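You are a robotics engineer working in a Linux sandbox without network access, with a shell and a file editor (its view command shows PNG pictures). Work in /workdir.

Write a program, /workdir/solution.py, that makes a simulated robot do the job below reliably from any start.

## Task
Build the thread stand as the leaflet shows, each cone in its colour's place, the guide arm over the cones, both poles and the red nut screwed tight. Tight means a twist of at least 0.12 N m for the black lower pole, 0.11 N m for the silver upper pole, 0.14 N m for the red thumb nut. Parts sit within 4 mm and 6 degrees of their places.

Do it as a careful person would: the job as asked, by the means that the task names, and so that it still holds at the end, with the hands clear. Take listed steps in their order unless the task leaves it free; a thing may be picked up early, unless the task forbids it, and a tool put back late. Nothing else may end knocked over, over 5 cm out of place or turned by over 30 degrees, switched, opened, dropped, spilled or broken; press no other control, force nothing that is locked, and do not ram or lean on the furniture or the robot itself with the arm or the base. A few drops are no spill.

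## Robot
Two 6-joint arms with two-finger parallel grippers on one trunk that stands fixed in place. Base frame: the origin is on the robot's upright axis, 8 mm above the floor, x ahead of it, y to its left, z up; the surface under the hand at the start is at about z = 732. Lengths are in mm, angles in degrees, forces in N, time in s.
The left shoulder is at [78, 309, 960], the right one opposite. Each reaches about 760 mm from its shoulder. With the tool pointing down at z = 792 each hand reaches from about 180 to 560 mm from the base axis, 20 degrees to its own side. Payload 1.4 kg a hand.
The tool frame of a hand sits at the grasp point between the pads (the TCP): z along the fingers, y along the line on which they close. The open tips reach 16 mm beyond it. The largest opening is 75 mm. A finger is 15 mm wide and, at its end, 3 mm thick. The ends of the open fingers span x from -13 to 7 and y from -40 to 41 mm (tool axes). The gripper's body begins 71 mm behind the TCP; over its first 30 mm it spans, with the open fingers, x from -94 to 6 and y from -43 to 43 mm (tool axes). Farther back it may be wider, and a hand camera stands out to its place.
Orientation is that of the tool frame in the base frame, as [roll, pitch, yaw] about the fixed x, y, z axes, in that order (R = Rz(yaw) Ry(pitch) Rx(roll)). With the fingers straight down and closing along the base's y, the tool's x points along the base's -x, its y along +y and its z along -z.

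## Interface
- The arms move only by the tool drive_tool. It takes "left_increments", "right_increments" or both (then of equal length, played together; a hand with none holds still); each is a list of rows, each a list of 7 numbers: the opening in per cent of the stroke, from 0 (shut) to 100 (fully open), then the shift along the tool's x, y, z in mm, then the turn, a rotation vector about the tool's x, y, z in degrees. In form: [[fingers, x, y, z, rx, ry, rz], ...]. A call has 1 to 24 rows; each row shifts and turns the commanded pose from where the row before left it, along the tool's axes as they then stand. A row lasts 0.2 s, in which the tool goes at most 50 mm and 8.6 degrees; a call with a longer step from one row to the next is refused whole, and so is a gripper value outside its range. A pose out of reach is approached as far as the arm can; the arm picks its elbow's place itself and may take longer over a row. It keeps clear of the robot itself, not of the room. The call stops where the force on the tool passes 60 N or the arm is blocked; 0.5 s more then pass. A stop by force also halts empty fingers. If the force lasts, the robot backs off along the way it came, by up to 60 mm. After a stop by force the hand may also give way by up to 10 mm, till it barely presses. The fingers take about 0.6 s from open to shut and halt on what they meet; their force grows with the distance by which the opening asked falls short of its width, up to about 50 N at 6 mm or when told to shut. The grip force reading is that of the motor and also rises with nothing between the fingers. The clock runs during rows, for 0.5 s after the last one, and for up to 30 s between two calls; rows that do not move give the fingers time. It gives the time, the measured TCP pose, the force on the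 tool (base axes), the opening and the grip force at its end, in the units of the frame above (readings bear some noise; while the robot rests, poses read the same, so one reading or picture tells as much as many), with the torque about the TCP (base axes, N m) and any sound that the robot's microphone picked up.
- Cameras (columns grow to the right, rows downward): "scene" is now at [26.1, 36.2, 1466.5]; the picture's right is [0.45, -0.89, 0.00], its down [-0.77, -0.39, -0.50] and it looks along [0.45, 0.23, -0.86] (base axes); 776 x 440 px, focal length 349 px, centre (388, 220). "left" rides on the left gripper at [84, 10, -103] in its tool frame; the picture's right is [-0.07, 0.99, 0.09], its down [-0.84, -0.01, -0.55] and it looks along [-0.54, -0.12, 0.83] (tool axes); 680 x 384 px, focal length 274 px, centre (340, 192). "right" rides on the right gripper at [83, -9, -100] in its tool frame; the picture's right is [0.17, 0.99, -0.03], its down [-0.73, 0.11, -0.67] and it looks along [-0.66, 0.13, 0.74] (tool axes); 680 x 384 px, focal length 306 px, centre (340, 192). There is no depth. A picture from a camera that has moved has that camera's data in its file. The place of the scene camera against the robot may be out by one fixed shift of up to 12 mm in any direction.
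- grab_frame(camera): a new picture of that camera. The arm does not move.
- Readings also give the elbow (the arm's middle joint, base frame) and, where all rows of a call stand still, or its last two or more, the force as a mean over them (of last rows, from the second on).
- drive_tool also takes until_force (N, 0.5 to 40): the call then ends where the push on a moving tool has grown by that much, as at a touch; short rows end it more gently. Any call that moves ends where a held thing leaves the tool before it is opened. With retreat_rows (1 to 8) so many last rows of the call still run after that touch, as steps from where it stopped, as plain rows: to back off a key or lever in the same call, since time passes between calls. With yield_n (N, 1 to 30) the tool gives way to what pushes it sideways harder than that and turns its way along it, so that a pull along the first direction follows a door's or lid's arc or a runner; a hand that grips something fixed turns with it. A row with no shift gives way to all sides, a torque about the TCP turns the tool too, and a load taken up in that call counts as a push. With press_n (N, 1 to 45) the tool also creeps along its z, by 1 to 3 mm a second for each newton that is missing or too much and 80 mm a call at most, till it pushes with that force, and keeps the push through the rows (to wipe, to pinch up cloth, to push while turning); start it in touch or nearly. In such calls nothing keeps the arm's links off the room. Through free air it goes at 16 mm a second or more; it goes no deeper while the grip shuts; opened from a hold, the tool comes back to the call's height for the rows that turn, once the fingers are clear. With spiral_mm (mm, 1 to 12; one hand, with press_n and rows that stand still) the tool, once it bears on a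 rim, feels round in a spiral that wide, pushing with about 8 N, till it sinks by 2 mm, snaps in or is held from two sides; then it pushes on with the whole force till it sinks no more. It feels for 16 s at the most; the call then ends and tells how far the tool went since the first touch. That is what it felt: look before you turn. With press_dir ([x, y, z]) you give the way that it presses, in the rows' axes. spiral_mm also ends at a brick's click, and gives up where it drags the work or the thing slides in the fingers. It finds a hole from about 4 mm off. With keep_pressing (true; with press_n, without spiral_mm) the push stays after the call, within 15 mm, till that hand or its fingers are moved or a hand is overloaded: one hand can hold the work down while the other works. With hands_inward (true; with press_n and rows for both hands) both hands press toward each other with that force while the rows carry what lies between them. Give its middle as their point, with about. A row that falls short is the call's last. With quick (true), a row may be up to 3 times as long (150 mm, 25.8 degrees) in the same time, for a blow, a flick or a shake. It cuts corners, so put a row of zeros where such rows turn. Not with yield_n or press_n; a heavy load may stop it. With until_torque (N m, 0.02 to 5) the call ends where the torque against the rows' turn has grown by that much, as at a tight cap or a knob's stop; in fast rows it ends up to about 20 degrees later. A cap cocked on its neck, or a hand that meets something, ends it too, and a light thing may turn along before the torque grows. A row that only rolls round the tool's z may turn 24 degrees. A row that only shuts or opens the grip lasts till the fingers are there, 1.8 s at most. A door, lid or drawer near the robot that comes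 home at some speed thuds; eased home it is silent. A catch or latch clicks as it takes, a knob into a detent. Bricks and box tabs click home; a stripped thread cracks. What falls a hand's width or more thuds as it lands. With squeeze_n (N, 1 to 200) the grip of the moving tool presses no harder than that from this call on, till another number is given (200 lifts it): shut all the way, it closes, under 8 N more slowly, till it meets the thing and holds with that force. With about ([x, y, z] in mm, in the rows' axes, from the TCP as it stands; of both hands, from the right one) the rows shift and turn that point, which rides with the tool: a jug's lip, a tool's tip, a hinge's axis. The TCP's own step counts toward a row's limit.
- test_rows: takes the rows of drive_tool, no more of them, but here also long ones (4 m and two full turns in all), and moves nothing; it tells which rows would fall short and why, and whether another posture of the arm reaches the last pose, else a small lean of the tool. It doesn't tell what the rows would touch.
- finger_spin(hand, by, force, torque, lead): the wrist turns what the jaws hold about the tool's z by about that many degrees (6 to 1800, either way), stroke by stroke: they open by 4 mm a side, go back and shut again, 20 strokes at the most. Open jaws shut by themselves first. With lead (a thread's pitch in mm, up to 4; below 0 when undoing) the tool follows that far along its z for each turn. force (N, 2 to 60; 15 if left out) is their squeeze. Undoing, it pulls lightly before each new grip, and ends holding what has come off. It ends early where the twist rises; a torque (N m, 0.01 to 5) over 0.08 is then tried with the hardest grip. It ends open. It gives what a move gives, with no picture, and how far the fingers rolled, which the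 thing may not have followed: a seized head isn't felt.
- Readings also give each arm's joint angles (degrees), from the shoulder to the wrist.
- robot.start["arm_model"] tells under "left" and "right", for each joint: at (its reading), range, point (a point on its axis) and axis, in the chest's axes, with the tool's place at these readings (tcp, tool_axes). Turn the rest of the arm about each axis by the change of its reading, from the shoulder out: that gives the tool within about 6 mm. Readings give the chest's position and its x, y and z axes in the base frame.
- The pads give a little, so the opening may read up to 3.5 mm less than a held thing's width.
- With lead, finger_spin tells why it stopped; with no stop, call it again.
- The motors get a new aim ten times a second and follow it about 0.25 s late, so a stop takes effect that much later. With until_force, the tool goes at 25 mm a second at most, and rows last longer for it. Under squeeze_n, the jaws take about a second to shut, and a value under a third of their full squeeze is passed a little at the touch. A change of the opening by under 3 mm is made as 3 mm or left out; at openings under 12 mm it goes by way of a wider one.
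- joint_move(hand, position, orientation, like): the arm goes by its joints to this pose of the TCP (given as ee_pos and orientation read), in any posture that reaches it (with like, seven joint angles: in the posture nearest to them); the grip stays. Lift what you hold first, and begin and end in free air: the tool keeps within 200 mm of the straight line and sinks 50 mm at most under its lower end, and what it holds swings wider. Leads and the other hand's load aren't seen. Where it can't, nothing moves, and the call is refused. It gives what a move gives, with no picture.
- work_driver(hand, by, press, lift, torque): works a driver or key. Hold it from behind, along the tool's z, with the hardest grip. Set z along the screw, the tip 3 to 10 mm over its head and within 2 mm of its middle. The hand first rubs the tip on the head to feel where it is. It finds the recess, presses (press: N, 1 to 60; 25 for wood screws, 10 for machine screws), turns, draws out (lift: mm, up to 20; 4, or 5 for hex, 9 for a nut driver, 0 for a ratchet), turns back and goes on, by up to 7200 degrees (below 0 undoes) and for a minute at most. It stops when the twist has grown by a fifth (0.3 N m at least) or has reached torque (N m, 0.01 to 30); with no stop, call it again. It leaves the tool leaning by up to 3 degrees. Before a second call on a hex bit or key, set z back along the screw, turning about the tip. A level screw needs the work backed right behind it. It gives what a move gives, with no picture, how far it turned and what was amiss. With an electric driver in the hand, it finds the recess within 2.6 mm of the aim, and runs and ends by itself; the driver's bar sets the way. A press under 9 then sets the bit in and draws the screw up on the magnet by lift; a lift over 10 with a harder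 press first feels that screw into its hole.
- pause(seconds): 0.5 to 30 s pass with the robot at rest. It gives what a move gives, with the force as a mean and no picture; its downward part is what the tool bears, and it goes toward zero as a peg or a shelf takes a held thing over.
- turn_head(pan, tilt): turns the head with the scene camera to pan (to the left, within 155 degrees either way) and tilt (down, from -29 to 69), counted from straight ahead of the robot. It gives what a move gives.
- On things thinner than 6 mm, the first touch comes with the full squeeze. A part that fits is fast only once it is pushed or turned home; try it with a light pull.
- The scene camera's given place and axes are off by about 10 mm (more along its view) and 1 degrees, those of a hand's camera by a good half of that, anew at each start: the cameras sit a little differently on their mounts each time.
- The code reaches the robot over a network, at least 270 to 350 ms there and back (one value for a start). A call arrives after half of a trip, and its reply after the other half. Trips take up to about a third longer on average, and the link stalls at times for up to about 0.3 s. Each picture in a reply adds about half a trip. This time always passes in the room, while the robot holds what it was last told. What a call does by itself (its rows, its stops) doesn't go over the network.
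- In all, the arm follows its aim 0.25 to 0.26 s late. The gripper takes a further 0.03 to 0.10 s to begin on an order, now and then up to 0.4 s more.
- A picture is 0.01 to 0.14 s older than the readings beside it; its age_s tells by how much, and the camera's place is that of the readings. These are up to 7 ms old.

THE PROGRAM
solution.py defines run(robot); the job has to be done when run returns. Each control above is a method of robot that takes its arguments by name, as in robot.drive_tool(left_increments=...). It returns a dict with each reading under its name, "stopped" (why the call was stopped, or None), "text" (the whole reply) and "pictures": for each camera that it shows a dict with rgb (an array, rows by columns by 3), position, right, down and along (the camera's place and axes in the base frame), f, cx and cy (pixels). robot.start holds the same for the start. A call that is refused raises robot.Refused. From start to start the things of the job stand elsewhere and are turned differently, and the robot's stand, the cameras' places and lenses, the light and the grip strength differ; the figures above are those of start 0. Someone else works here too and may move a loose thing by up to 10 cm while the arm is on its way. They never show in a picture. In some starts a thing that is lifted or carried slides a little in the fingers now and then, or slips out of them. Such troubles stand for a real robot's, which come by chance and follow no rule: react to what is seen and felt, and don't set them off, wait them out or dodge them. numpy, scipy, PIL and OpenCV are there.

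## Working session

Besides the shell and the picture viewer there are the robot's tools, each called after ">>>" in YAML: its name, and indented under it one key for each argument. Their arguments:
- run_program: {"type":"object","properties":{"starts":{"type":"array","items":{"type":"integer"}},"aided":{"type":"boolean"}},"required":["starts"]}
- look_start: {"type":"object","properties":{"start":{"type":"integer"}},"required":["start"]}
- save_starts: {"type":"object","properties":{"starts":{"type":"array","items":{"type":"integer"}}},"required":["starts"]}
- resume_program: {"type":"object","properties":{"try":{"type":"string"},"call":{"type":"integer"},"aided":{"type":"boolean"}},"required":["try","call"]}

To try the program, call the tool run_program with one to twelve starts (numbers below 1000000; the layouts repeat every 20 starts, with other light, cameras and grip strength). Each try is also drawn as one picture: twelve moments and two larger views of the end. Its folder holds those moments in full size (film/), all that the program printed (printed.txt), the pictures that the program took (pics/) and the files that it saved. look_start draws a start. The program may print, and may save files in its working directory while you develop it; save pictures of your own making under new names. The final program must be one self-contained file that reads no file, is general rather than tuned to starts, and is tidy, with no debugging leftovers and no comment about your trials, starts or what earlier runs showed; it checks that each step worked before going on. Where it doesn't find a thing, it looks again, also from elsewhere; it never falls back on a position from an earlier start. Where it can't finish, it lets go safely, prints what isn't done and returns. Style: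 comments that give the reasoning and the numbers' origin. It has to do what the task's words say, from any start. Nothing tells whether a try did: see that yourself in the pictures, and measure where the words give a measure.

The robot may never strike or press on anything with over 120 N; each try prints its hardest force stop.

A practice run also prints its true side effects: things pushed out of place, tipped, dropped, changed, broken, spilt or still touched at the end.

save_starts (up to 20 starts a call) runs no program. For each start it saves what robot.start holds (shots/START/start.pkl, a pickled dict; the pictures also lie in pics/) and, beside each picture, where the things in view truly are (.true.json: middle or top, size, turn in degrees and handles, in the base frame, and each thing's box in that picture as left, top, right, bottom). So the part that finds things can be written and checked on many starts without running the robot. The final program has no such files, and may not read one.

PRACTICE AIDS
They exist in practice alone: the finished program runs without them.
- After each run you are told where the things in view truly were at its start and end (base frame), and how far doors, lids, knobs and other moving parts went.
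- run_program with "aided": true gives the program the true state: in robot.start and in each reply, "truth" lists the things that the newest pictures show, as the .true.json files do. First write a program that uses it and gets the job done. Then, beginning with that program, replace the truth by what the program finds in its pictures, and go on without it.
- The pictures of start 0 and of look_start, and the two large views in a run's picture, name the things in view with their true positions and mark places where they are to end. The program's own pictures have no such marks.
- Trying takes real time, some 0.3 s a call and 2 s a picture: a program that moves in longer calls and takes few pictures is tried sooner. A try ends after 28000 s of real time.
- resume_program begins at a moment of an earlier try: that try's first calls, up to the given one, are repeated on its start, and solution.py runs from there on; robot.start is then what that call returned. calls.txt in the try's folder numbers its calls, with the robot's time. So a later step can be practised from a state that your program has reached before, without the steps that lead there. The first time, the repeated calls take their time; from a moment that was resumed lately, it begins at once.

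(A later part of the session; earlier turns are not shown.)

```bash
cd /workdir; cat src/e_find.py
```

```text
# ----------------------------------------------------------------------------
# Finding things by colour. Colours are taken against the grey table in the same
# picture, as logarithms, which cancels the light and the camera's colour cast:
# (lightness, red against green, blue against green), lowest and highest.
# ----------------------------------------------------------------------------
BLACK = ((-9, -0.12, -0.2), (-0.8, 0.25, 0.09))
COLOURS = {
    "foot": ((-1.5, -0.3, 0.035), (-0.25, -0.02, 0.35)),
    "rack": ((-1.4, 0.13, -0.9), (0.1, 0.55, -0.2)),
    "guide arm": ((-9, -9, -0.9), (0.1, -0.22, -0.16)),
    "teal cone": ((-9, -9, -0.16), (0, -0.35, 0.4)),
    "orange cone": ((-9, 0.4, -9), (0.1, 1.1, -0.33)),
    "cream cone": ((-1.0, -0.05, -0.4), (0.4, 0.16, -0.07)),
    "dish": BLACK, "lower pole": BLACK,
    "nut": ((-9, 0.65, -0.4), (0, 9, 0.4)),
    "eyelet": ((-1.5, 0.17, 0.02), (0.4, 0.8, 0.45)),
}
CARRIERS = {"rack": RACK_TOP, "foot": FOOT_TOP, "guide arm": GUIDE_TOP}      # flat things that others may lie on
KIT = {"foot": 1, "rack": 1, "guide arm": 1, "teal cone": 1, "orange cone": 1, "cream cone": 1, "lower pole": 1,
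       "dish": 3, "centre": 3, "nut": 1, "eyelet": 3, "upper pole": 1, "spindle": 3}


def paint(view, bodies, grow=0):
    """The pixels that these (shape, pose, scale) cover."""
    mask, C = np.zeros(view.rgb.shape[:2], np.uint8), view.camera.pose()
    for shape, T, scale in bodies:
        for cloud in shape.clouds:
            P = apply(T, cloud * scale)
            P = P[(P - C[:3, 3]) @ C[:3, 2] > 15]
            if len(P) > 2:
                corners = cv2.convexHull(np.round(view.project(P, C) * 8).astype(np.int32))
                cv2.fillConvexPoly(mask, corners, 1, shift=3)
    return cv2.dilate(mask, np.ones((2 * grow + 1,) * 2, np.uint8)) > 0


def bodies_of(things):
    return [(t.shape, t.pose(), t.scale()) for t in things]


def within_reach(world, P, inset=-10):
    """Whether a point lies over the table and within an arm's length (760) of a shoulder."""
    return (np.hypot(P[0] - 60, abs(P[1]) - 300) < 780
            and cv2.pointPolygonTest(world.table_top, (float(P[0]), float(P[1])), True) > inset)


def sample(image, uv):
    return cv2.remap(image, np.asarray(uv, np.float32), None, cv2.INTER_LINEAR, borderMode=cv2.BORDER_REPLICATE)


def tones(world, view):
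    """The picture as (lightness, red, blue) against the bare table."""
    if view.tones is None:
        logs = np.log(view.smooth + 4)
        raw = np.dstack([logs.mean(2), logs[..., 0] - logs[..., 1], logs[..., 2] - logs[..., 1]])
        grid = np.dstack(np.meshgrid(np.arange(0, view.size[0], 4), np.arange(0, view.size[1], 4)))
        P, some = view.on_plane(grid, world.table_z()), raw[::4, ::4]
        grey = (np.abs(some[..., 1:]).max(2) < 0.25) & (some[..., 0] > np.percentile(some[..., 0], 95) - 0.6)
        bare = grey & (np.abs(P[..., 0] - 480) < 220) & (np.abs(P[..., 1] - 150) < 480)
        bare &= ~paint(view, bodies_of(world.things))[::4, ::4]
        view.tones = raw - np.median(some[bare if bare.sum() > 100 else grey if grey.any() else ...], axis=0)
    return view.tones


def table_mask(world, view):
    return cv2.inRange(tones(world, view), (-0.4, -0.07, -0.07), (0.25, 0.07, 0.07))


def find_table(world, view):
    """Widen the table's outline by the largest patch of its grey in this picture."""
    mask = cv2.morphologyEx(table_mask(world, view), cv2.MORPH_OPEN, np.ones((7, 7), np.uint8))
    mask[paint(view, world.robot_bodies(), 12)] = 0
    patches, _ = cv2.findContours(mask, cv2.RETR_EXTERNAL, cv2.CHAIN_APPROX_SIMPLE)
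    corners = view.on_plane(max(patches, key=cv2.contourArea), world.table_z())[..., :2].astype(np.float32)
    world.table_top = cv2.convexHull(corners if world.table_top is None else np.vstack([corners, world.table_top]))


def centre_contrast(world, view, tops):
    """How clearly a centre's top shows at each of these points: a light disc (r = 15)
    with a dark hole (r = 4), lighter than most of what is around it."""
    tone = tones(world, view)
    hole, top, around = (sample(tone, view.project(tops[:, None] + ring(r, 0, 12))) for r in (0.8, 9.5, 19.5))
    top_light = np.percentile(top[..., 0], 20, axis=1)
    neutral = np.abs(np.median(top[..., 1:], axis=1)).max(1) < 0.12
    return neutral * np.min([top_light + 0.25, top_light - hole[..., 0].mean(1),
                             np.percentile(top[..., 0] - around[..., 0], 25, axis=1)], axis=0)


def colour_mask(world, view, kind):
    tone = tones(world, view)
    if kind in COLOURS:
        return cv2.inRange(tone, *COLOURS[kind]) > 0
    # White and steel have the table's hue, so they are told by their lightness against what is around.
    light = np.clip(tone[..., 0] * 100 + 180, 0, 255).astype(np.uint8)
    around = cv2.medianBlur(np.maximum(light, 150)[::3, ::3], 31)
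    against = light - cv2.resize(around, tuple(view.size.tolist())).astype(float)
    if kind == "centre":
        return (against > 9) & (np.abs(tone[..., 1:]).max(2) < 0.09)
    return (np.abs(against) > 12) & (np.abs(tone[..., 1:]).max(2) < 0.4)


def has_colour(world, view, thing):
    """Whether the picture has the thing's colour where the thing is believed to show."""
    if thing.kind == "centre" and thing.parent is world.table and tilt_of(thing.pose()) < 5:
        return centre_contrast(world, view, thing.point(ring(2, thing.shape.high[2], 6))).max() > 0.02
    if thing.kind not in COLOURS:
        return thing.match > 0.25
    P = thing.point(thing.shape.cloud[::len(thing.shape.cloud) // 300 + 1])
    uv = view.project(P)
    seen = view.inside(uv) & world.visible(P, view.camera.pose()[:3, 3], world.blockers(), thing)
    uv = np.round(uv[seen]).astype(int)
    return not len(uv) or colour_mask(world, view, thing.kind)[uv[:, 1], uv[:, 0]].mean() > 0.3


def resting_pose(kind, R, scale):
    """The pose of a part that is turned by R and rests with its middle over the origin."""
    shape = SHAPES[kind]
    return pose(R, -scale * (level(R @ shape.middle) + Z * (shape.cloud @ R[2]).min()))


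def resting_turns(kind, fallen):
    """The ways a part can be turned as it rests on a level face."""
    if kind in CARRIERS:
        turns = [turn(Z * yaw) for yaw in range(0, 360, 6)]
    else:
        turns = [np.eye(3)]
        if fallen:
            turns += [turn(X * 180)] * (kind in ("eyelet", "nut", "centre"))
            turns += [turn(Z * yaw) @ turn(X * tilt) for tilt in FALLEN_TILTS.get(kind, ()) for yaw in range(0, 360, 15)]
    return turns


# How far a fallen part's axis is from upright, by its profile; an eyelet also rests on stem and rim.
FALLEN_TILTS = {"eyelet": (54, 90), "spindle": (90,), "lower pole": (90,), "upper pole": (90,), "centre": (100,),
                "nut": (90,), **{cone: (94,) for cone in CONES}}


def resting_place(world, view, kind, uv, height):
    """The point under a thing whose middle, height above its support, shows at uv."""
    for carrier in world.things if kind not in CARRIERS else ():
        if carrier.kind in CARRIERS and carrier.parent is world.table:
            top = CARRIERS[carrier.kind] * carrier.scale()
            P = view.on_plane(uv, world.table_z() + top + height) - Z * height
            if carrier.shape.distance(apply(inv(carrier.pose()), [P - Z]) / carrier.scale())[0] < 1:
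                return P
    return view.on_plane(uv, world.table_z() + height) - Z * height


def best_overlap(world, view, kind, mask, unknown, blob, turns):
    """The resting poses, moved to where their silhouettes cover a blob best: (overlap, pose)."""
    shape, scale, results = SHAPES[kind], world.belief.x[world.size][0], []
    left, top, width, height = blob
    middle = np.array([left + (width - 1) / 2, top + (height - 1) / 2])
    for rest in (resting_pose(kind, R, scale) for R in turns):
        lift = apply(rest, shape.middle * scale)[2]
        drawn = paint(view, [(shape, shifted(rest, resting_place(world, view, kind, middle, lift)), scale)])
        x, y, w, h = cv2.boundingRect(drawn.astype(np.uint8))
        if not w:
            continue
        # The silhouette with a border of three pixels, slid over the blob.
        inner = np.pad(drawn[y:y + h, x:x + w], 3).astype(np.float32)
        border = cv2.dilate(inner, np.ones((7, 7), np.uint8)) - inner
        slide = np.abs([width - w, height - h]) // 2 + np.array([w, h]) // 4 + 2
        size, at = tuple((2 * slide + [w + 6, h + 6]).tolist()), (x + (w - 1) / 2, y + (h - 1) / 2)
        coloured, hidden = cv2.getRectSubPix(mask, size, at), cv2.getRectSubPix(unknown, size, at)
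        covered, spilt, covered_up = (cv2.matchTemplate(a, b, cv2.TM_CCORR)
                                      for a, b in ((coloured, inner), (coloured, border), (hidden, inner)))
        overlap = covered / (inner.sum() - 0.8 * covered_up + spilt)
        _, best, _, where = cv2.minMaxLoc(overlap)
        results.append((best, shifted(rest, resting_place(world, view, kind, middle + where - slide, lift))))
    return sorted(results, key=lambda result: -result[0])


def overlaps_others(world, thing):
    P = thing.point(thing.shape.cloud[::3])
    return any(t is not thing and t.kind not in CARRIERS
               and t.shape.distance(apply(inv(t.pose()), P) / t.scale()).min() < -5 for t in world.things)


def guess_by_colour(world, view, kind, unknown, fallen):
    """Poses whose silhouettes cover patches of the kind's colour, the best first."""
    shape, eye = SHAPES[kind], view.camera.pose()[:3, 3]
    mask = colour_mask(world, view, kind) & ~unknown
    joined = cv2.morphologyEx(mask.astype(np.uint8), cv2.MORPH_CLOSE, np.ones((3, 3), np.uint8))
    _, _, stats, middles = cv2.connectedComponentsWithStats(joined)
    mask, unknown, guesses = mask.astype(np.float32), unknown.astype(np.float32), []
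    for (*blob, area), middle in zip(stats[1:], middles[1:]):
        if area < 4:
            continue
        P = view.on_plane(middle, world.table_z() + shape.middle[2])
        across = 2 * shape.radius * view.f / norm(P - eye)
        if within_reach(world, P) and area > 0.02 * across ** 2 and 0.25 * across < max(blob[2:]) < 4 * across:
            guesses += best_overlap(world, view, kind, mask, unknown, blob, resting_turns(kind, fallen))[:1]
    return [T for overlap, T in sorted(guesses, key=lambda guess: -guess[0])
            if overlap > (0.4 if kind in COLOURS else 0.2)]


def guess_centres(world, view, unknown):
    """Poses of upright centres, from dark dots that a light disc surrounds."""
    light = cv2.GaussianBlur(tones(world, view)[..., 0], (0, 0), 0.8)
    dots = (light == cv2.erode(light, np.ones((5, 5)))) & (light < cv2.blur(light, (15, 15)) + 0.02) & ~unknown
    height = SHAPES["centre"].high[2]
    tops = view.on_plane(np.argwhere(dots)[:30000, ::-1], world.table_z() + height)
    contrast = centre_contrast(world, view, tops) if len(tops) else []
    return [pose(p=tops[i] - Z * height) for i in np.argsort(contrast)[::-1]
            if contrast[i] > 0.05 and within_reach(world, tops[i])]


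def find_one(world, view, kind, fallen=False):
    """Look in a picture for one more thing of a kind; add it to the world if it is there."""
    others = [t for t in world.things if t.kind not in CARRIERS or kind in CARRIERS or kind not in COLOURS
              or t.kind == "rack" and kind in CONES]
    unknown = paint(view, bodies_of(others) + world.robot_bodies(), 1)
    if kind == "centre" and not fallen:
        guesses = guess_centres(world, view, unknown)
    else:
        guesses = guess_by_colour(world, view, kind, unknown, fallen)
    for T in guesses[:5]:
        # The rack's board is square, so its holes and block have to tell its front.
        spins = (0, 90, 180, 270) if kind == "rack" else (0,)
        spin = min(spins, key=lambda spin: abs(wrap(heading(T[:3, 1]) + spin)))
        free_spin = 4.0 * (kind in CARRIERS) + 12.0 * (5 < tilt_of(T) < 175)
        thing = world.add(kind, world.table, inv(world.table.pose()) @ T @ pose(turn(Z * spin)),
                          lying(2 + 0.004 * norm(T[:3, 3] - view.camera.pose()[:3, 3]), free_spin))
        if world.fit(view, [thing], world.blockers(),
                     lambda t: has_colour(world, view, t) and not overlaps_others(world, t)):
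            return thing
        world.forget(thing)
    return None


def find_leaflet(world, view):
    """Slide the leaflet's pattern of ink and paper over the table behind the foot."""
    ink = on_leaflet([(-130, 232), (-150, 238), (-170, 240), (-185, 240), (135, 60), (150, 65), (172, 65), (185, 60),
                      (145, 35), (175, 35), (-55, 218), (40, 222), (70, 217), (150, 224), (180, 217), (-165, 128),
                      (-140, 122), (-70, 126), (-40, 120)])
    paper = on_leaflet([(u, v) for u in (-195, -95, 10, 95, 205) for v in (272, 95)]
                       + [(60, 308), (120, 308), (190, 308), (-160, 205), (160, 18), (100, 45), (-110, 45),
                          (10, 45), (105, 150), (205, 150), (10, 150)])
    light = cv2.GaussianBlur(tones(world, view)[..., 0], (0, 0), 1.2)
    foot, C, best = world.one("foot").pose()[:3, 3], view.camera.pose(), (-np.inf, None)
    places = foot + np.array(list(itertools.product(range(40, 400, 7), range(-350, 550, 7), [0])))
    for yaw in range(-130, -49, 4):
        R = turn(Z * yaw)
        dark, bright = (sample(light, view.project(places[:, None] + P @ R.T, C)) for P in (ink, paper))
        contrast = bright.mean(1) - 2 * bright.std(1) - np.maximum(dark, -0.9).mean(1)
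        if contrast.max() > best[0]:
            best = contrast.max(), pose(R, places[contrast.argmax()] * [1, 1, 0])
    leaflet = world.add("leaflet", world.table, best[1], lying(10, 4, 2, 1))
    if not world.fit(view, [leaflet], world.blockers()):
        world.forget(leaflet)


def read_colour_order(world, view):
    """The cones from left to right, from step 6 and from the picture of the finished stand.
    None unless one order fits clearly best."""
    leaflet, tone = world.one("leaflet"), tones(world, view)
    printed = {"teal cone": (-0.7, 0.0), "orange cone": (0.6, -0.5), "cream cone": (0.05, -0.2)}
    misfits = dict.fromkeys(itertools.permutations(CONES), 0.0)
    for spots in ([(-77.5, 164), (-53.5, 160), (-30.5, 156)], [(34.5, 46), (54.5, 42.5), (72, 39)]):
        P = leaflet.point(on_leaflet(spots))
        uv = np.round(view.project(P)).astype(int)
        if (view.inside(uv) & world.visible(P, view.camera.pose()[:3, 3], world.blockers(), leaflet)).all():
            for order in misfits:
                misfits[order] += np.sum((tone[uv[:, 1], uv[:, 0], 1:] - [printed[cone] for cone in order]) ** 2)
    first, second = sorted(misfits, key=misfits.get)[:2]
    return first if misfits[second] - misfits[first] > 0.2 else None


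def find_upper_pole(world, view):
    """Steel mirrors the rack, so there the pole shows by its edges only. It stands in the
    rack's back row, on the side where the black one doesn't."""
    rack = world.one("rack")
    others = [t for t in world.things if t is not rack]
    for side in (-1, 1) if rack else ():
        place = rack.point([43 * side, 58, RACK_TOP])
        if world.one("lower pole") and norm(world.one("lower pole").pose()[:3, 3] - place) > 43:
            pole = world.add("upper pole", world.table, inv(world.table.pose()) @ pose(p=place), lying(12))
            if world.fit(view, [pole], world.blockers(), ignore=paint(view, bodies_of(others), 1)):
                return pole
            world.forget(pole)
    return None


def find_missing(world, view):
    """Add whatever of the kit isn't known yet and shows in this picture."""
    for kind, count in KIT.items():
        if kind == "upper pole" and not world.all(kind):
            find_upper_pole(world, view)
        while kind not in ("upper pole", "spindle") and len(world.all(kind)) < count:
            thing = find_one(world, view, kind)
            if thing is None:
                break
            if kind == "rack":
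                for place in RACK_SPINDLES:
                    world.add("spindle", thing, pose(p=place), lying(0.2, tilt=0.4))
        if world.one("foot") and not world.one("leaflet") and kind == "foot":
            find_leaflet(world, view)


def refit(world, view, thing):
    """Try whether the picture agrees clearly better if the thing has moved a little."""
    before, match, support = world.belief.P.copy(), thing.match, thing.support

    def better(t):
        # Between the fingers it is too dark to go by colour.
        return t.support > support + 0.15 and (isinstance(t.parent, Arm) or t.match > 0.7 and has_colour(world, view, t))

    thing.loosen(thing.leeway())
    if world.fit(view, [thing], world.blockers(), better):
        return True
    world.belief.P, thing.match, thing.support = before, match, support
    return False


def relocate(world, view, carrier):
    """Look all over a picture for the foot or the rack; what stands on it goes along."""
    family = [t for t in world.things if t.root() is carrier]
    world.things = [t for t in world.things if t not in family]
    twin = find_one(world, view, carrier.kind)
    if twin:
        carrier.put(world.table, twin.relative(), lying(2, 1))
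        world.forget(twin)
    world.things = family + world.things


def in_plain_view(view, thing):
    """Whether most of a thing shows, and from above. At a grazing angle, things merge with those behind."""
    return thing.shown > 0.5 and unit(view.camera.pose()[:3, 3] - thing.point(thing.shape.middle))[2] > 0.33


def keep_up(world, view):
    """Track the known things in a picture. One that doesn't match is looked for close by. A loose
    one is forgotten if its colour has gone too: someone has moved it, or it never was there."""
    found = world.track(view)
    for thing in list(world.things):
        if thing.match is None or thing.shown < 0.3:
            continue
        if isinstance(thing.parent, Arm):
            if (found or thing.parent is view.camera.parent) and thing.support < 0.85 and refit(world, view, thing):
                found.append(thing)
        elif found and thing not in found and (thing.parent is not world.table or in_plain_view(view, thing)):
            if refit(world, view, thing):
                found.append(thing)
            elif thing.kind in ("foot", "rack"):
                relocate(world, view, thing)
            elif thing.parent is world.table and not has_colour(world, view, thing):
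                world.missed[thing.kind] = bodies_of([thing])[0]
                world.forget(thing)
    return found
```

```bash
cd /workdir; cat src/c_kin.py
```

```text
# ----------------------------------------------------------------------------
# The arms. Link lengths and joint ranges are those of robot.start["arm_model"];
# the angles are base, shoulder, elbow, wrist pitch, wrist yaw and roll.
# ----------------------------------------------------------------------------
HANDS = ("left", "right")
OTHER = {"left": "right", "right": "left"}
ROOTS = {"left": np.array([60.0, 300.0, 960.0]), "right": np.array([60.0, -300.0, 960.0])}
LINKS = np.array([(0, 0, 0), (20, 0, 0), (0, 0, 264), (-60, 0, 245), (0, 0, 74), (0, 0, 0)], float)
AXES = np.array([Z, Y, Y, Y, -X, Z])
TO_TCP = np.array([44.0, 0.0, 166.3])
# Some degrees inside the stops; the elbow is straight at 14 degrees and must stay bent.
JOINT_LOW = np.array([-110, -60, 24, -85, -75, -114.0])
JOINT_HIGH = np.array([110, 114, 168, 85, 75, 114.0])
# Rough masses (kg) and their places in each link; how much they bend the joints is estimated.
MASSES = [(0, (0, 0, 0)), (1.0, (0, 0, 132)), (0.8, (-30, 0, 122)), (0.45, (0, 0, 37)), (0.4, (0, 0, 0)),
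          (0.7, (4, 0, 81))]
POINTING_DOWN = np.diag([-1.0, 1.0, -1.0])


def link_frames(hand, q):
    """The frames of the six links, then of the tool."""
    R, p, frames = np.eye(3), ROOTS[hand], np.tile(np.eye(4), (7, 1, 1))
    for i in range(6):
        p = p + R @ LINKS[i]
        R = R @ turn(AXES[i] * q[i])
        frames[i, :3, :3], frames[i, :3, 3] = R, p
    frames[6, :3, :3], frames[6, :3, 3] = R, p + R @ TO_TCP
    return frames


def joints_for(hand, T):
    """The joint angles for a tool pose, elbow up, or None beyond the arm's length."""
    wrist = T[:3, 3] - T[:3, :3] @ TO_TCP - ROOTS[hand]
    base = heading(wrist)
    R = turn(-Z * base) @ T[:3, :3]
    yaw, lean = np.arcsin(np.clip(R[1, 2], -1, 1)) / RAD, np.arctan2(R[0, 2], R[2, 2]) % (2 * np.pi)
    out = np.hypot(wrist[0], wrist[1]) - LINKS[1, 0] - LINKS[4, 2] * np.sin(lean)
    up = wrist[2] - LINKS[4, 2] * np.cos(lean)
    upper, fore = LINKS[2, 2], norm(LINKS[3])
    cosine = (out * out + up * up - upper * upper - fore * fore) / (2 * upper * fore)
    if abs(cosine) > 1:
        return None
    bend = np.arccos(cosine)
    shoulder = (np.arctan2(out, up) - np.arctan2(fore * np.sin(bend), upper + fore * cosine)) / RAD
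    elbow = (bend + np.arctan2(-LINKS[3, 0], LINKS[3, 2])) / RAD
    roll = heading(turn(X * yaw) @ turn(-Y * lean / RAD) @ R[:, 0])
    return np.array([base, shoulder, elbow, lean / RAD - shoulder - elbow, yaw, roll])


def joint_room(q):
    """Degrees left to the nearest joint limit."""
    return -99.0 if q is None else min((q - JOINT_LOW).min(), (JOINT_HIGH - q).min())


def joint_axes(frames):
    return np.einsum("ijk,ik->ij", frames[:6, :3, :3], AXES)


def gravity_torques(frames):
    """N m on each joint from the links beyond it."""
    weights = np.array([m * 9.81e-3 for m, _ in MASSES])
    places = np.array([apply(T, at) for T, (_, at) in zip(frames, MASSES)])
    beyond = np.triu(np.ones((6, 6))) * weights
    lever = beyond @ places - beyond.sum(1)[:, None] * frames[:6, :3, 3]
    axes = joint_axes(frames)
    return lever[:, 0] * axes[:, 1] - lever[:, 1] * axes[:, 0]


def tool_turn(yaw, pitch):
    """Fingers closing level and leaning by pitch from straight down, toward the heading yaw."""
    return turn(Z * yaw) @ turn(-Y * pitch) @ POINTING_DOWN


def yaw_of(T):
    return heading(T[:3, 1]) - 90


def turn_twists(axes, points):
    """Columns (v, w): a point p moves by v + w x p for a degree about each axis."""
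    return np.hstack([np.cross(points, axes), axes]).T * RAD


def free_twists(R, point):
    """The same for a mm along and a degree about each of the axes R at a point."""
    return np.hstack([np.vstack([R, np.zeros((3, 3))]), turn_twists(R.T, np.tile(point, (3, 1)))])


def nudged(T, step):
    return pose(turn(step[3:]) @ T[:3, :3], T[:3, 3] + step[:3])


def camera_pose(picture):
    u, _, v = np.linalg.svd(np.array([picture["right"], picture["down"], picture["along"]]).T)
    return pose(u @ v, picture["position"])


def read_pose(reply, hand):
    R = Rotation.from_euler("xyz", reply[hand + "_orientation"], degrees=True).as_matrix()
    return pose(R, reply[hand + "_ee_pos"])


# ----------------------------------------------------------------------------
# What is known. One Kalman filter holds the errors of both arms and of the three
# cameras, the table's height, the kit's size and the pose of every thing, so each
# picture improves all of them. Frames give their pose and how it moves with the state.
# ----------------------------------------------------------------------------
class Belief:
    SIZE = 270

    def __init__(self):
        self.x, self.P = np.zeros(self.SIZE), np.zeros((self.SIZE, self.SIZE))
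        self.free = list(range(self.SIZE))

    def add(self, mean, spread):
        index = np.array([self.free.pop(0) for _ in spread])
        self.reset(index, mean, spread)
        return index

    def reset(self, index, mean, spread):
        self.x[index], self.P[index, :], self.P[:, index] = mean, 0, 0
        self.loosen(index, spread)

    def loosen(self, index, spread):
        """Add doubt: standard deviations, or a matrix whose columns are independent errors."""
        spread = np.diag(spread) if np.ndim(spread) == 1 else np.asarray(spread)
        self.P[np.ix_(index, index)] += spread @ spread.T

    def twists(self, *blocks):
        V = np.zeros((6, self.SIZE))
        for index, columns in blocks:
            V[:, index] = columns
        return V


class Table:
    def __init__(self, belief):
        self.belief = belief
        self.index = belief.add([738.0], [8.0])     # "about 732", and the stand differs by a centimetre

    def pose(self):
        return pose(p=Z * self.belief.x[self.index])

    def twists(self):
        return self.belief.twists((self.index, np.eye(6)[:, 2:3]))


class Head:
    def __init__(self, belief):
        self.belief, self.read = belief, np.eye(4)
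        self.index = belief.add(0, [5.0] * 3)       # the task's fixed shift of up to 12 mm

    def pose(self):
        return shifted(self.read, self.belief.x[self.index])

    def twists(self):
        return self.belief.twists((self.index, np.eye(6)[:, :3]))


class Arm:
    """True tool pose = mounting error, then the joints as read + offsets + sag + play."""
    PLAY = np.array([0.12, 0.04, 0.06, 0.08, 0.10, 0.12])      # degrees that the model leaves unexplained

    def __init__(self, belief, hand, reply):
        self.belief, self.hand, self.root = belief, hand, ROOTS[hand]
        self.mounting = belief.add(0, [10, 10, 8, 0.7, 0.9, 0.7])
        self.offsets = belief.add(0, [0.5, 0.8, 1.0, 3.0, 3.0, 2.0])
        self.sag = belief.add([0, 0.045, 0.03, 0.4, 1.4, 0], [0, 0.03, 0.05, 0.25, 0.5, 0])      # degrees per N m
        self.play = belief.add(0, self.PLAY)
        self.q = joints_for(hand, read_pose(reply, hand))
        self.gap = reply[hand + "_finger_gap"]

    def moved_to(self, read):
        """Take a new reading. A joint that has turned may rest elsewhere in its play."""
        q = joints_for(self.hand, read)
        if q is not None:
            keep = np.exp(-np.maximum(np.abs(q - self.q) - 0.05, 0) / 4)
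            b = self.belief
            b.x[self.play] *= keep
            b.P[self.play, :] *= keep[:, None]
            b.P[:, self.play] *= keep
            b.loosen(self.play, self.PLAY * np.sqrt(1 - keep ** 2))
            self.q = q

    def strain(self, times=3):
        """A push bends the arm by about 0.3 mm a newton, which the readings don't show."""
        self.belief.loosen(self.play, times * self.PLAY)

    def base(self):
        step = self.belief.x[self.mounting]
        return shifted(turned(np.eye(4), step[3:], self.root), step[:3])

    def errors(self, q):
        x = self.belief.x
        return x[self.offsets] + x[self.play] + x[self.sag] * gravity_torques(link_frames(self.hand, q))

    def frames(self, q=None):
        q = self.q if q is None else q
        return self.base() @ link_frames(self.hand, q + self.errors(q))

    def pose(self, q=None):
        return self.frames(q)[6]

    def solve(self, T):
        """The readings at which the tool is truly at T, or None."""
        q = joints_for(self.hand, inv(self.base()) @ T)
        return None if q is None else q - self.errors(q - self.belief.x[self.offsets])

    def twists(self):
        frames = self.frames()
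        joints = turn_twists(joint_axes(frames), frames[:6, :3, 3])
        return self.belief.twists((self.mounting, free_twists(np.eye(3), frames[0, :3, 3])), (self.offsets, joints),
                                  (self.play, joints), (self.sag, joints * gravity_torques(frames)))


class Frame:
    """A frame that rides on another at an uncertain place."""

    def __init__(self, parent, local, spread):
        self.belief, self.parent, self.local = parent.belief, parent, local
        self.index = self.belief.add(0, spread)

    def relative(self):
        return nudged(self.local, self.belief.x[self.index])

    def pose(self):
        return self.parent.pose() @ self.relative()

    def twists(self):
        V, T = self.parent.twists(), self.parent.pose()
        V[:, self.index] = free_twists(T[:3, :3], (T @ self.relative())[:3, 3])
        return V


class Thing(Frame):
    """A part of the kit: on the table, on another part or in a hand."""

    def __init__(self, kind, size, parent, local, spread):
        super().__init__(parent, local, spread)
        self.kind, self.shape, self.size = kind, SHAPES[kind], size
        self.axis = np.array([*(GUIDE_HUB if kind == "guide arm" else (0, 0)), 0.0])    # where it mates
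        self.shown = 0.0        # share of its edges that the last picture should have shown
        self.match = None       # share of those that it did show; None if out of sight
        self.support = 0.0      # the same with its faint edges counted in
        self.steady = False     # a hand's camera has seen it since it last moved
        self.built = False

    def scale(self):
        return self.belief.x[self.size][0]

    def relative(self):
        T = super().relative()
        if isinstance(self.parent, Thing):
            T[:3, 3] *= self.scale()
        return T

    def root(self):
        return self.parent.root() if isinstance(self.parent, Thing) else self

    def point(self, local):
        return apply(self.pose(), np.multiply(local, self.scale()))

    def put(self, parent, local, spread):
        self.parent, self.local, self.steady = parent, local, False
        if isinstance(parent, Thing):
            self.local = pose(local[:3, :3], local[:3, 3] / self.scale())
        self.belief.reset(self.index, 0, spread)

    def loosen(self, spread):
        self.belief.loosen(self.index, spread)

    def doubt(self, pivot, shift, tilt):
        """Independent errors of the pose, as columns: shifts, and turns about a pivot in the parent's frame."""
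        errors = np.diag(np.r_[shift, tilt].astype(float))
        errors[:3, 3:] = np.cross(np.diag(tilt) * RAD, self.relative()[:3, 3] - pivot).T
        return errors

    def leeway(self):
        """How it may have moved unnoticed. In a hand it slides down or pivots between the pads;
        on a pin or in a hole it rocks, and the guide arm swings."""
        if isinstance(self.parent, Arm):
            slide = np.r_[3 * self.parent.pose()[2, :3], 0, 0, 0]
            return np.c_[self.doubt(Z * 8, (1.2, 0.2, 1.2), (0.5, 4, 0.5)), slide]
        if isinstance(self.parent, Thing):
            pivot = apply(self.relative(), self.axis)
            return self.doubt(pivot, (0.5, 0.5, 1.5), (1.5, 1.5, 5 * (self.kind == "guide arm")))
        return np.diag(lying(3, 4 * (self.spread()[5] > 0)))

    def spread(self):
        return np.sqrt(np.maximum(self.belief.P[self.index, self.index], 0))


class Finger:
    """Rides on the tool; its outline in a picture shows where the camera sits on the hand."""
    size, kind = None, "finger"

    def __init__(self, arm, side):
        self.arm, self.side, self.shape, self.twists = arm, side, FINGERS[side], arm.twists

    def pose(self):
        return self.arm.pose() @ pose(p=Y * self.side * self.arm.gap / 2)

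    def scale(self):
        return 1.0


def lying(shift, spin=0.0, height=0.1, tilt=0.0):
    """Standard deviations for a thing that rests on a level face."""
    return [shift, shift, height, tilt, tilt, spin]
```

```bash
cd /workdir; cat sub.py; cat x.sh; cat dv.py | head -60; cat rec.py; cat lg.py; ls runs | tail -12
```

```text
def sub(f,a,b,n=1):
    if '/' not in f and not f.endswith('.py'):
        import glob; f=glob.glob(f'/workdir/src/{f}_*.py')[0]
    s=open(f).read(); assert a in s,(f,a); assert n!=1 or s.count(a)==1,('many',f,a); open(f,'w').write(s.replace(a,b))
def cut(f,a,b,new):
    "replace from marker a up to (not including) marker b (None: end)"
    if '/' not in f and not f.endswith('.py'):
        import glob; f=glob.glob(f'/workdir/src/{f}_*.py')[0]
    s=open(f).read(); i=s.index(a); j=len(s) if b is None else s.index(b,i+1); open(f,'w').write(s[:i]+new+s[j:])
#!/bin/bash
# x.sh: experiment on stdin -> solution.py importing core
cd /workdir; cat src/[a-y]_*.py > core.py; { echo "import sys; sys.path.insert(0,'/workdir')
from dv import *
from rec import *
import core"; cat; } > solution.py; python3 -c "import ast;ast.parse(open('solution.py').read());import core"
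import os; os.environ['OMP_NUM_THREADS']='1'; os.environ['OPENBLAS_NUM_THREADS']='1'
from core import *
import pickle,glob,time
np.set_printoptions(precision=2,suppress=True,linewidth=170)
NAME={'steel spindle':'spindle','black cone dish':'dish','white cone centre':'centre','teal thread cone':'teal cone','orange thread cone':'orange cone','cream thread cone':'cream cone','green guide arm':'guide arm','pink thread eyelet':'eyelet','black lower pole':'lower pole','silver upper pole':'upper pole','parts rack':'rack','thread stand foot':'foot','red thumb nut':'nut'}
def overlay(w,v,sc=2):
    im=cv2.resize(v.rgb[...,::-1].astype(np.uint8),None,fx=sc,fy=sc,interpolation=cv2.INTER_CUBIC);B=w.blockers()
    for t in w.things:
        o=w.outline(v,t,B)
        if o:
            for u in v.project(t.point(o.points)): cv2.circle(im,tuple(np.round(((u+.5)*sc-.5)*8).astype(int).tolist()),6,(0,255,255) if (t.match or 0)>=.55 else (0,0,255),-1,cv2.LINE_AA,3)
    return im
def compare(w,T):
    E=[];miss=[]
    for t in T:
        c=[x.point(x.shape.middle)-t['centre'] for x in w.all(NAME[t['name']])]
        e=min(c,key=norm) if c else None
        if e is None or norm(e)>45: miss.append(NAME[t['name']])
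        else: E.append(e)
    return np.array(E),miss
"""practice harness: records calls, saves pictures/overlays, checkpoints"""
import os,pickle,time,cv2,numpy as np
class Rec:
    def __init__(s,robot,n0=0,verbose=False):
        s.robot=robot;s.start=robot.start;s.Refused=robot.Refused;s.n=n0;s.verbose=verbose;os.makedirs('d',exist_ok=True);s.log=open('d/log.pkl','wb');s.dump('start',{},robot.start)
    def dump(s,name,kw,r):
        r=dict(r);P={}
        for c,p in r.get('pictures',{}).items():
            P[c]=dict(p);P[c]['rgb']=f'd/{s.n:04d}_{c}.png';cv2.imwrite(P[c]['rgb'],p['rgb'][...,::-1])
        r['pictures']=P;pickle.dump((s.n,name,kw,r),s.log);s.log.flush()
    def __getattr__(s,name):
        def f(**kw):
            r=getattr(s.robot,name)(**kw);s.n+=1;s.dump(name,kw,r);return r
        return f
def save(rig,name):
    robot=rig.robot;rig.robot=None;pickle.dump((robot.n,rig),open(f'd/ck_{name}.pkl','wb'));rig.robot=robot;print('checkpoint',name,robot.n)
def load(robot,path):
    n,rig=pickle.load(open(path,'rb'));rig.robot=Rec(robot,n);return rig
def say(rig,h,tag=''):
    r=rig.reply;extra=[l for l in r['text'].split('\n') if not l.startswith(('left','right','chest','head','t:')) and l.strip()]
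    print(rig.robot.n,tag,'p',rig.arms[h].pose()[:3,3]-[0,0,rig.world.table_z()],'F',r[h+'_force'],r[h+'_ft_torque'],'gap',r[h+'_finger_gap'],r[h+'_finger_force'],r['stopped'] or '',' | '.join(extra)[:300])
def show(rig,v,tag=''):
    import dv;cv2.imwrite(f'd/o{rig.robot.n:04d}{tag}.png',dv.overlay(rig.world,v))
from dv import *
import sys
def readlog(d):
    f=open(f'/workdir/runs/{d}/d/log.pkl','rb');L=[]
    while True:
        try: L.append(pickle.load(f))
        except EOFError: return L
def follow(logs,h,lo=0,hi=1e9):
    C=None
    for n,name,kw,r in logs:
        if name=='start':
            if C is None: C=read_pose(r,h)
            continue
        if name=='grab_frame': continue
        rows=kw.get(h+'_increments',[])
        for row in rows: C=C@pose(turn(row[4:]),row[1:4])
        T=read_pose(r,h)
        if lo<=n<=hi and (rows or name=='pause'): print(n,name[:5],len(rows),'q',joints_for(h,T),'q-cmd',joints_for(h,T)-joints_for(h,C),'p-cmd',T[:3,3]-C[:3,3])
if __name__=='__main__':
    follow(sum([readlog(d) for d in sys.argv[1].split(',')],[]),sys.argv[2],*map(int,sys.argv[3:]))
012_start0
013_start0
014_start0
015_start0
016_start101
016_start102
016_start103
016_start104
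016_start105
016_start106
016_start107
016_start108
```

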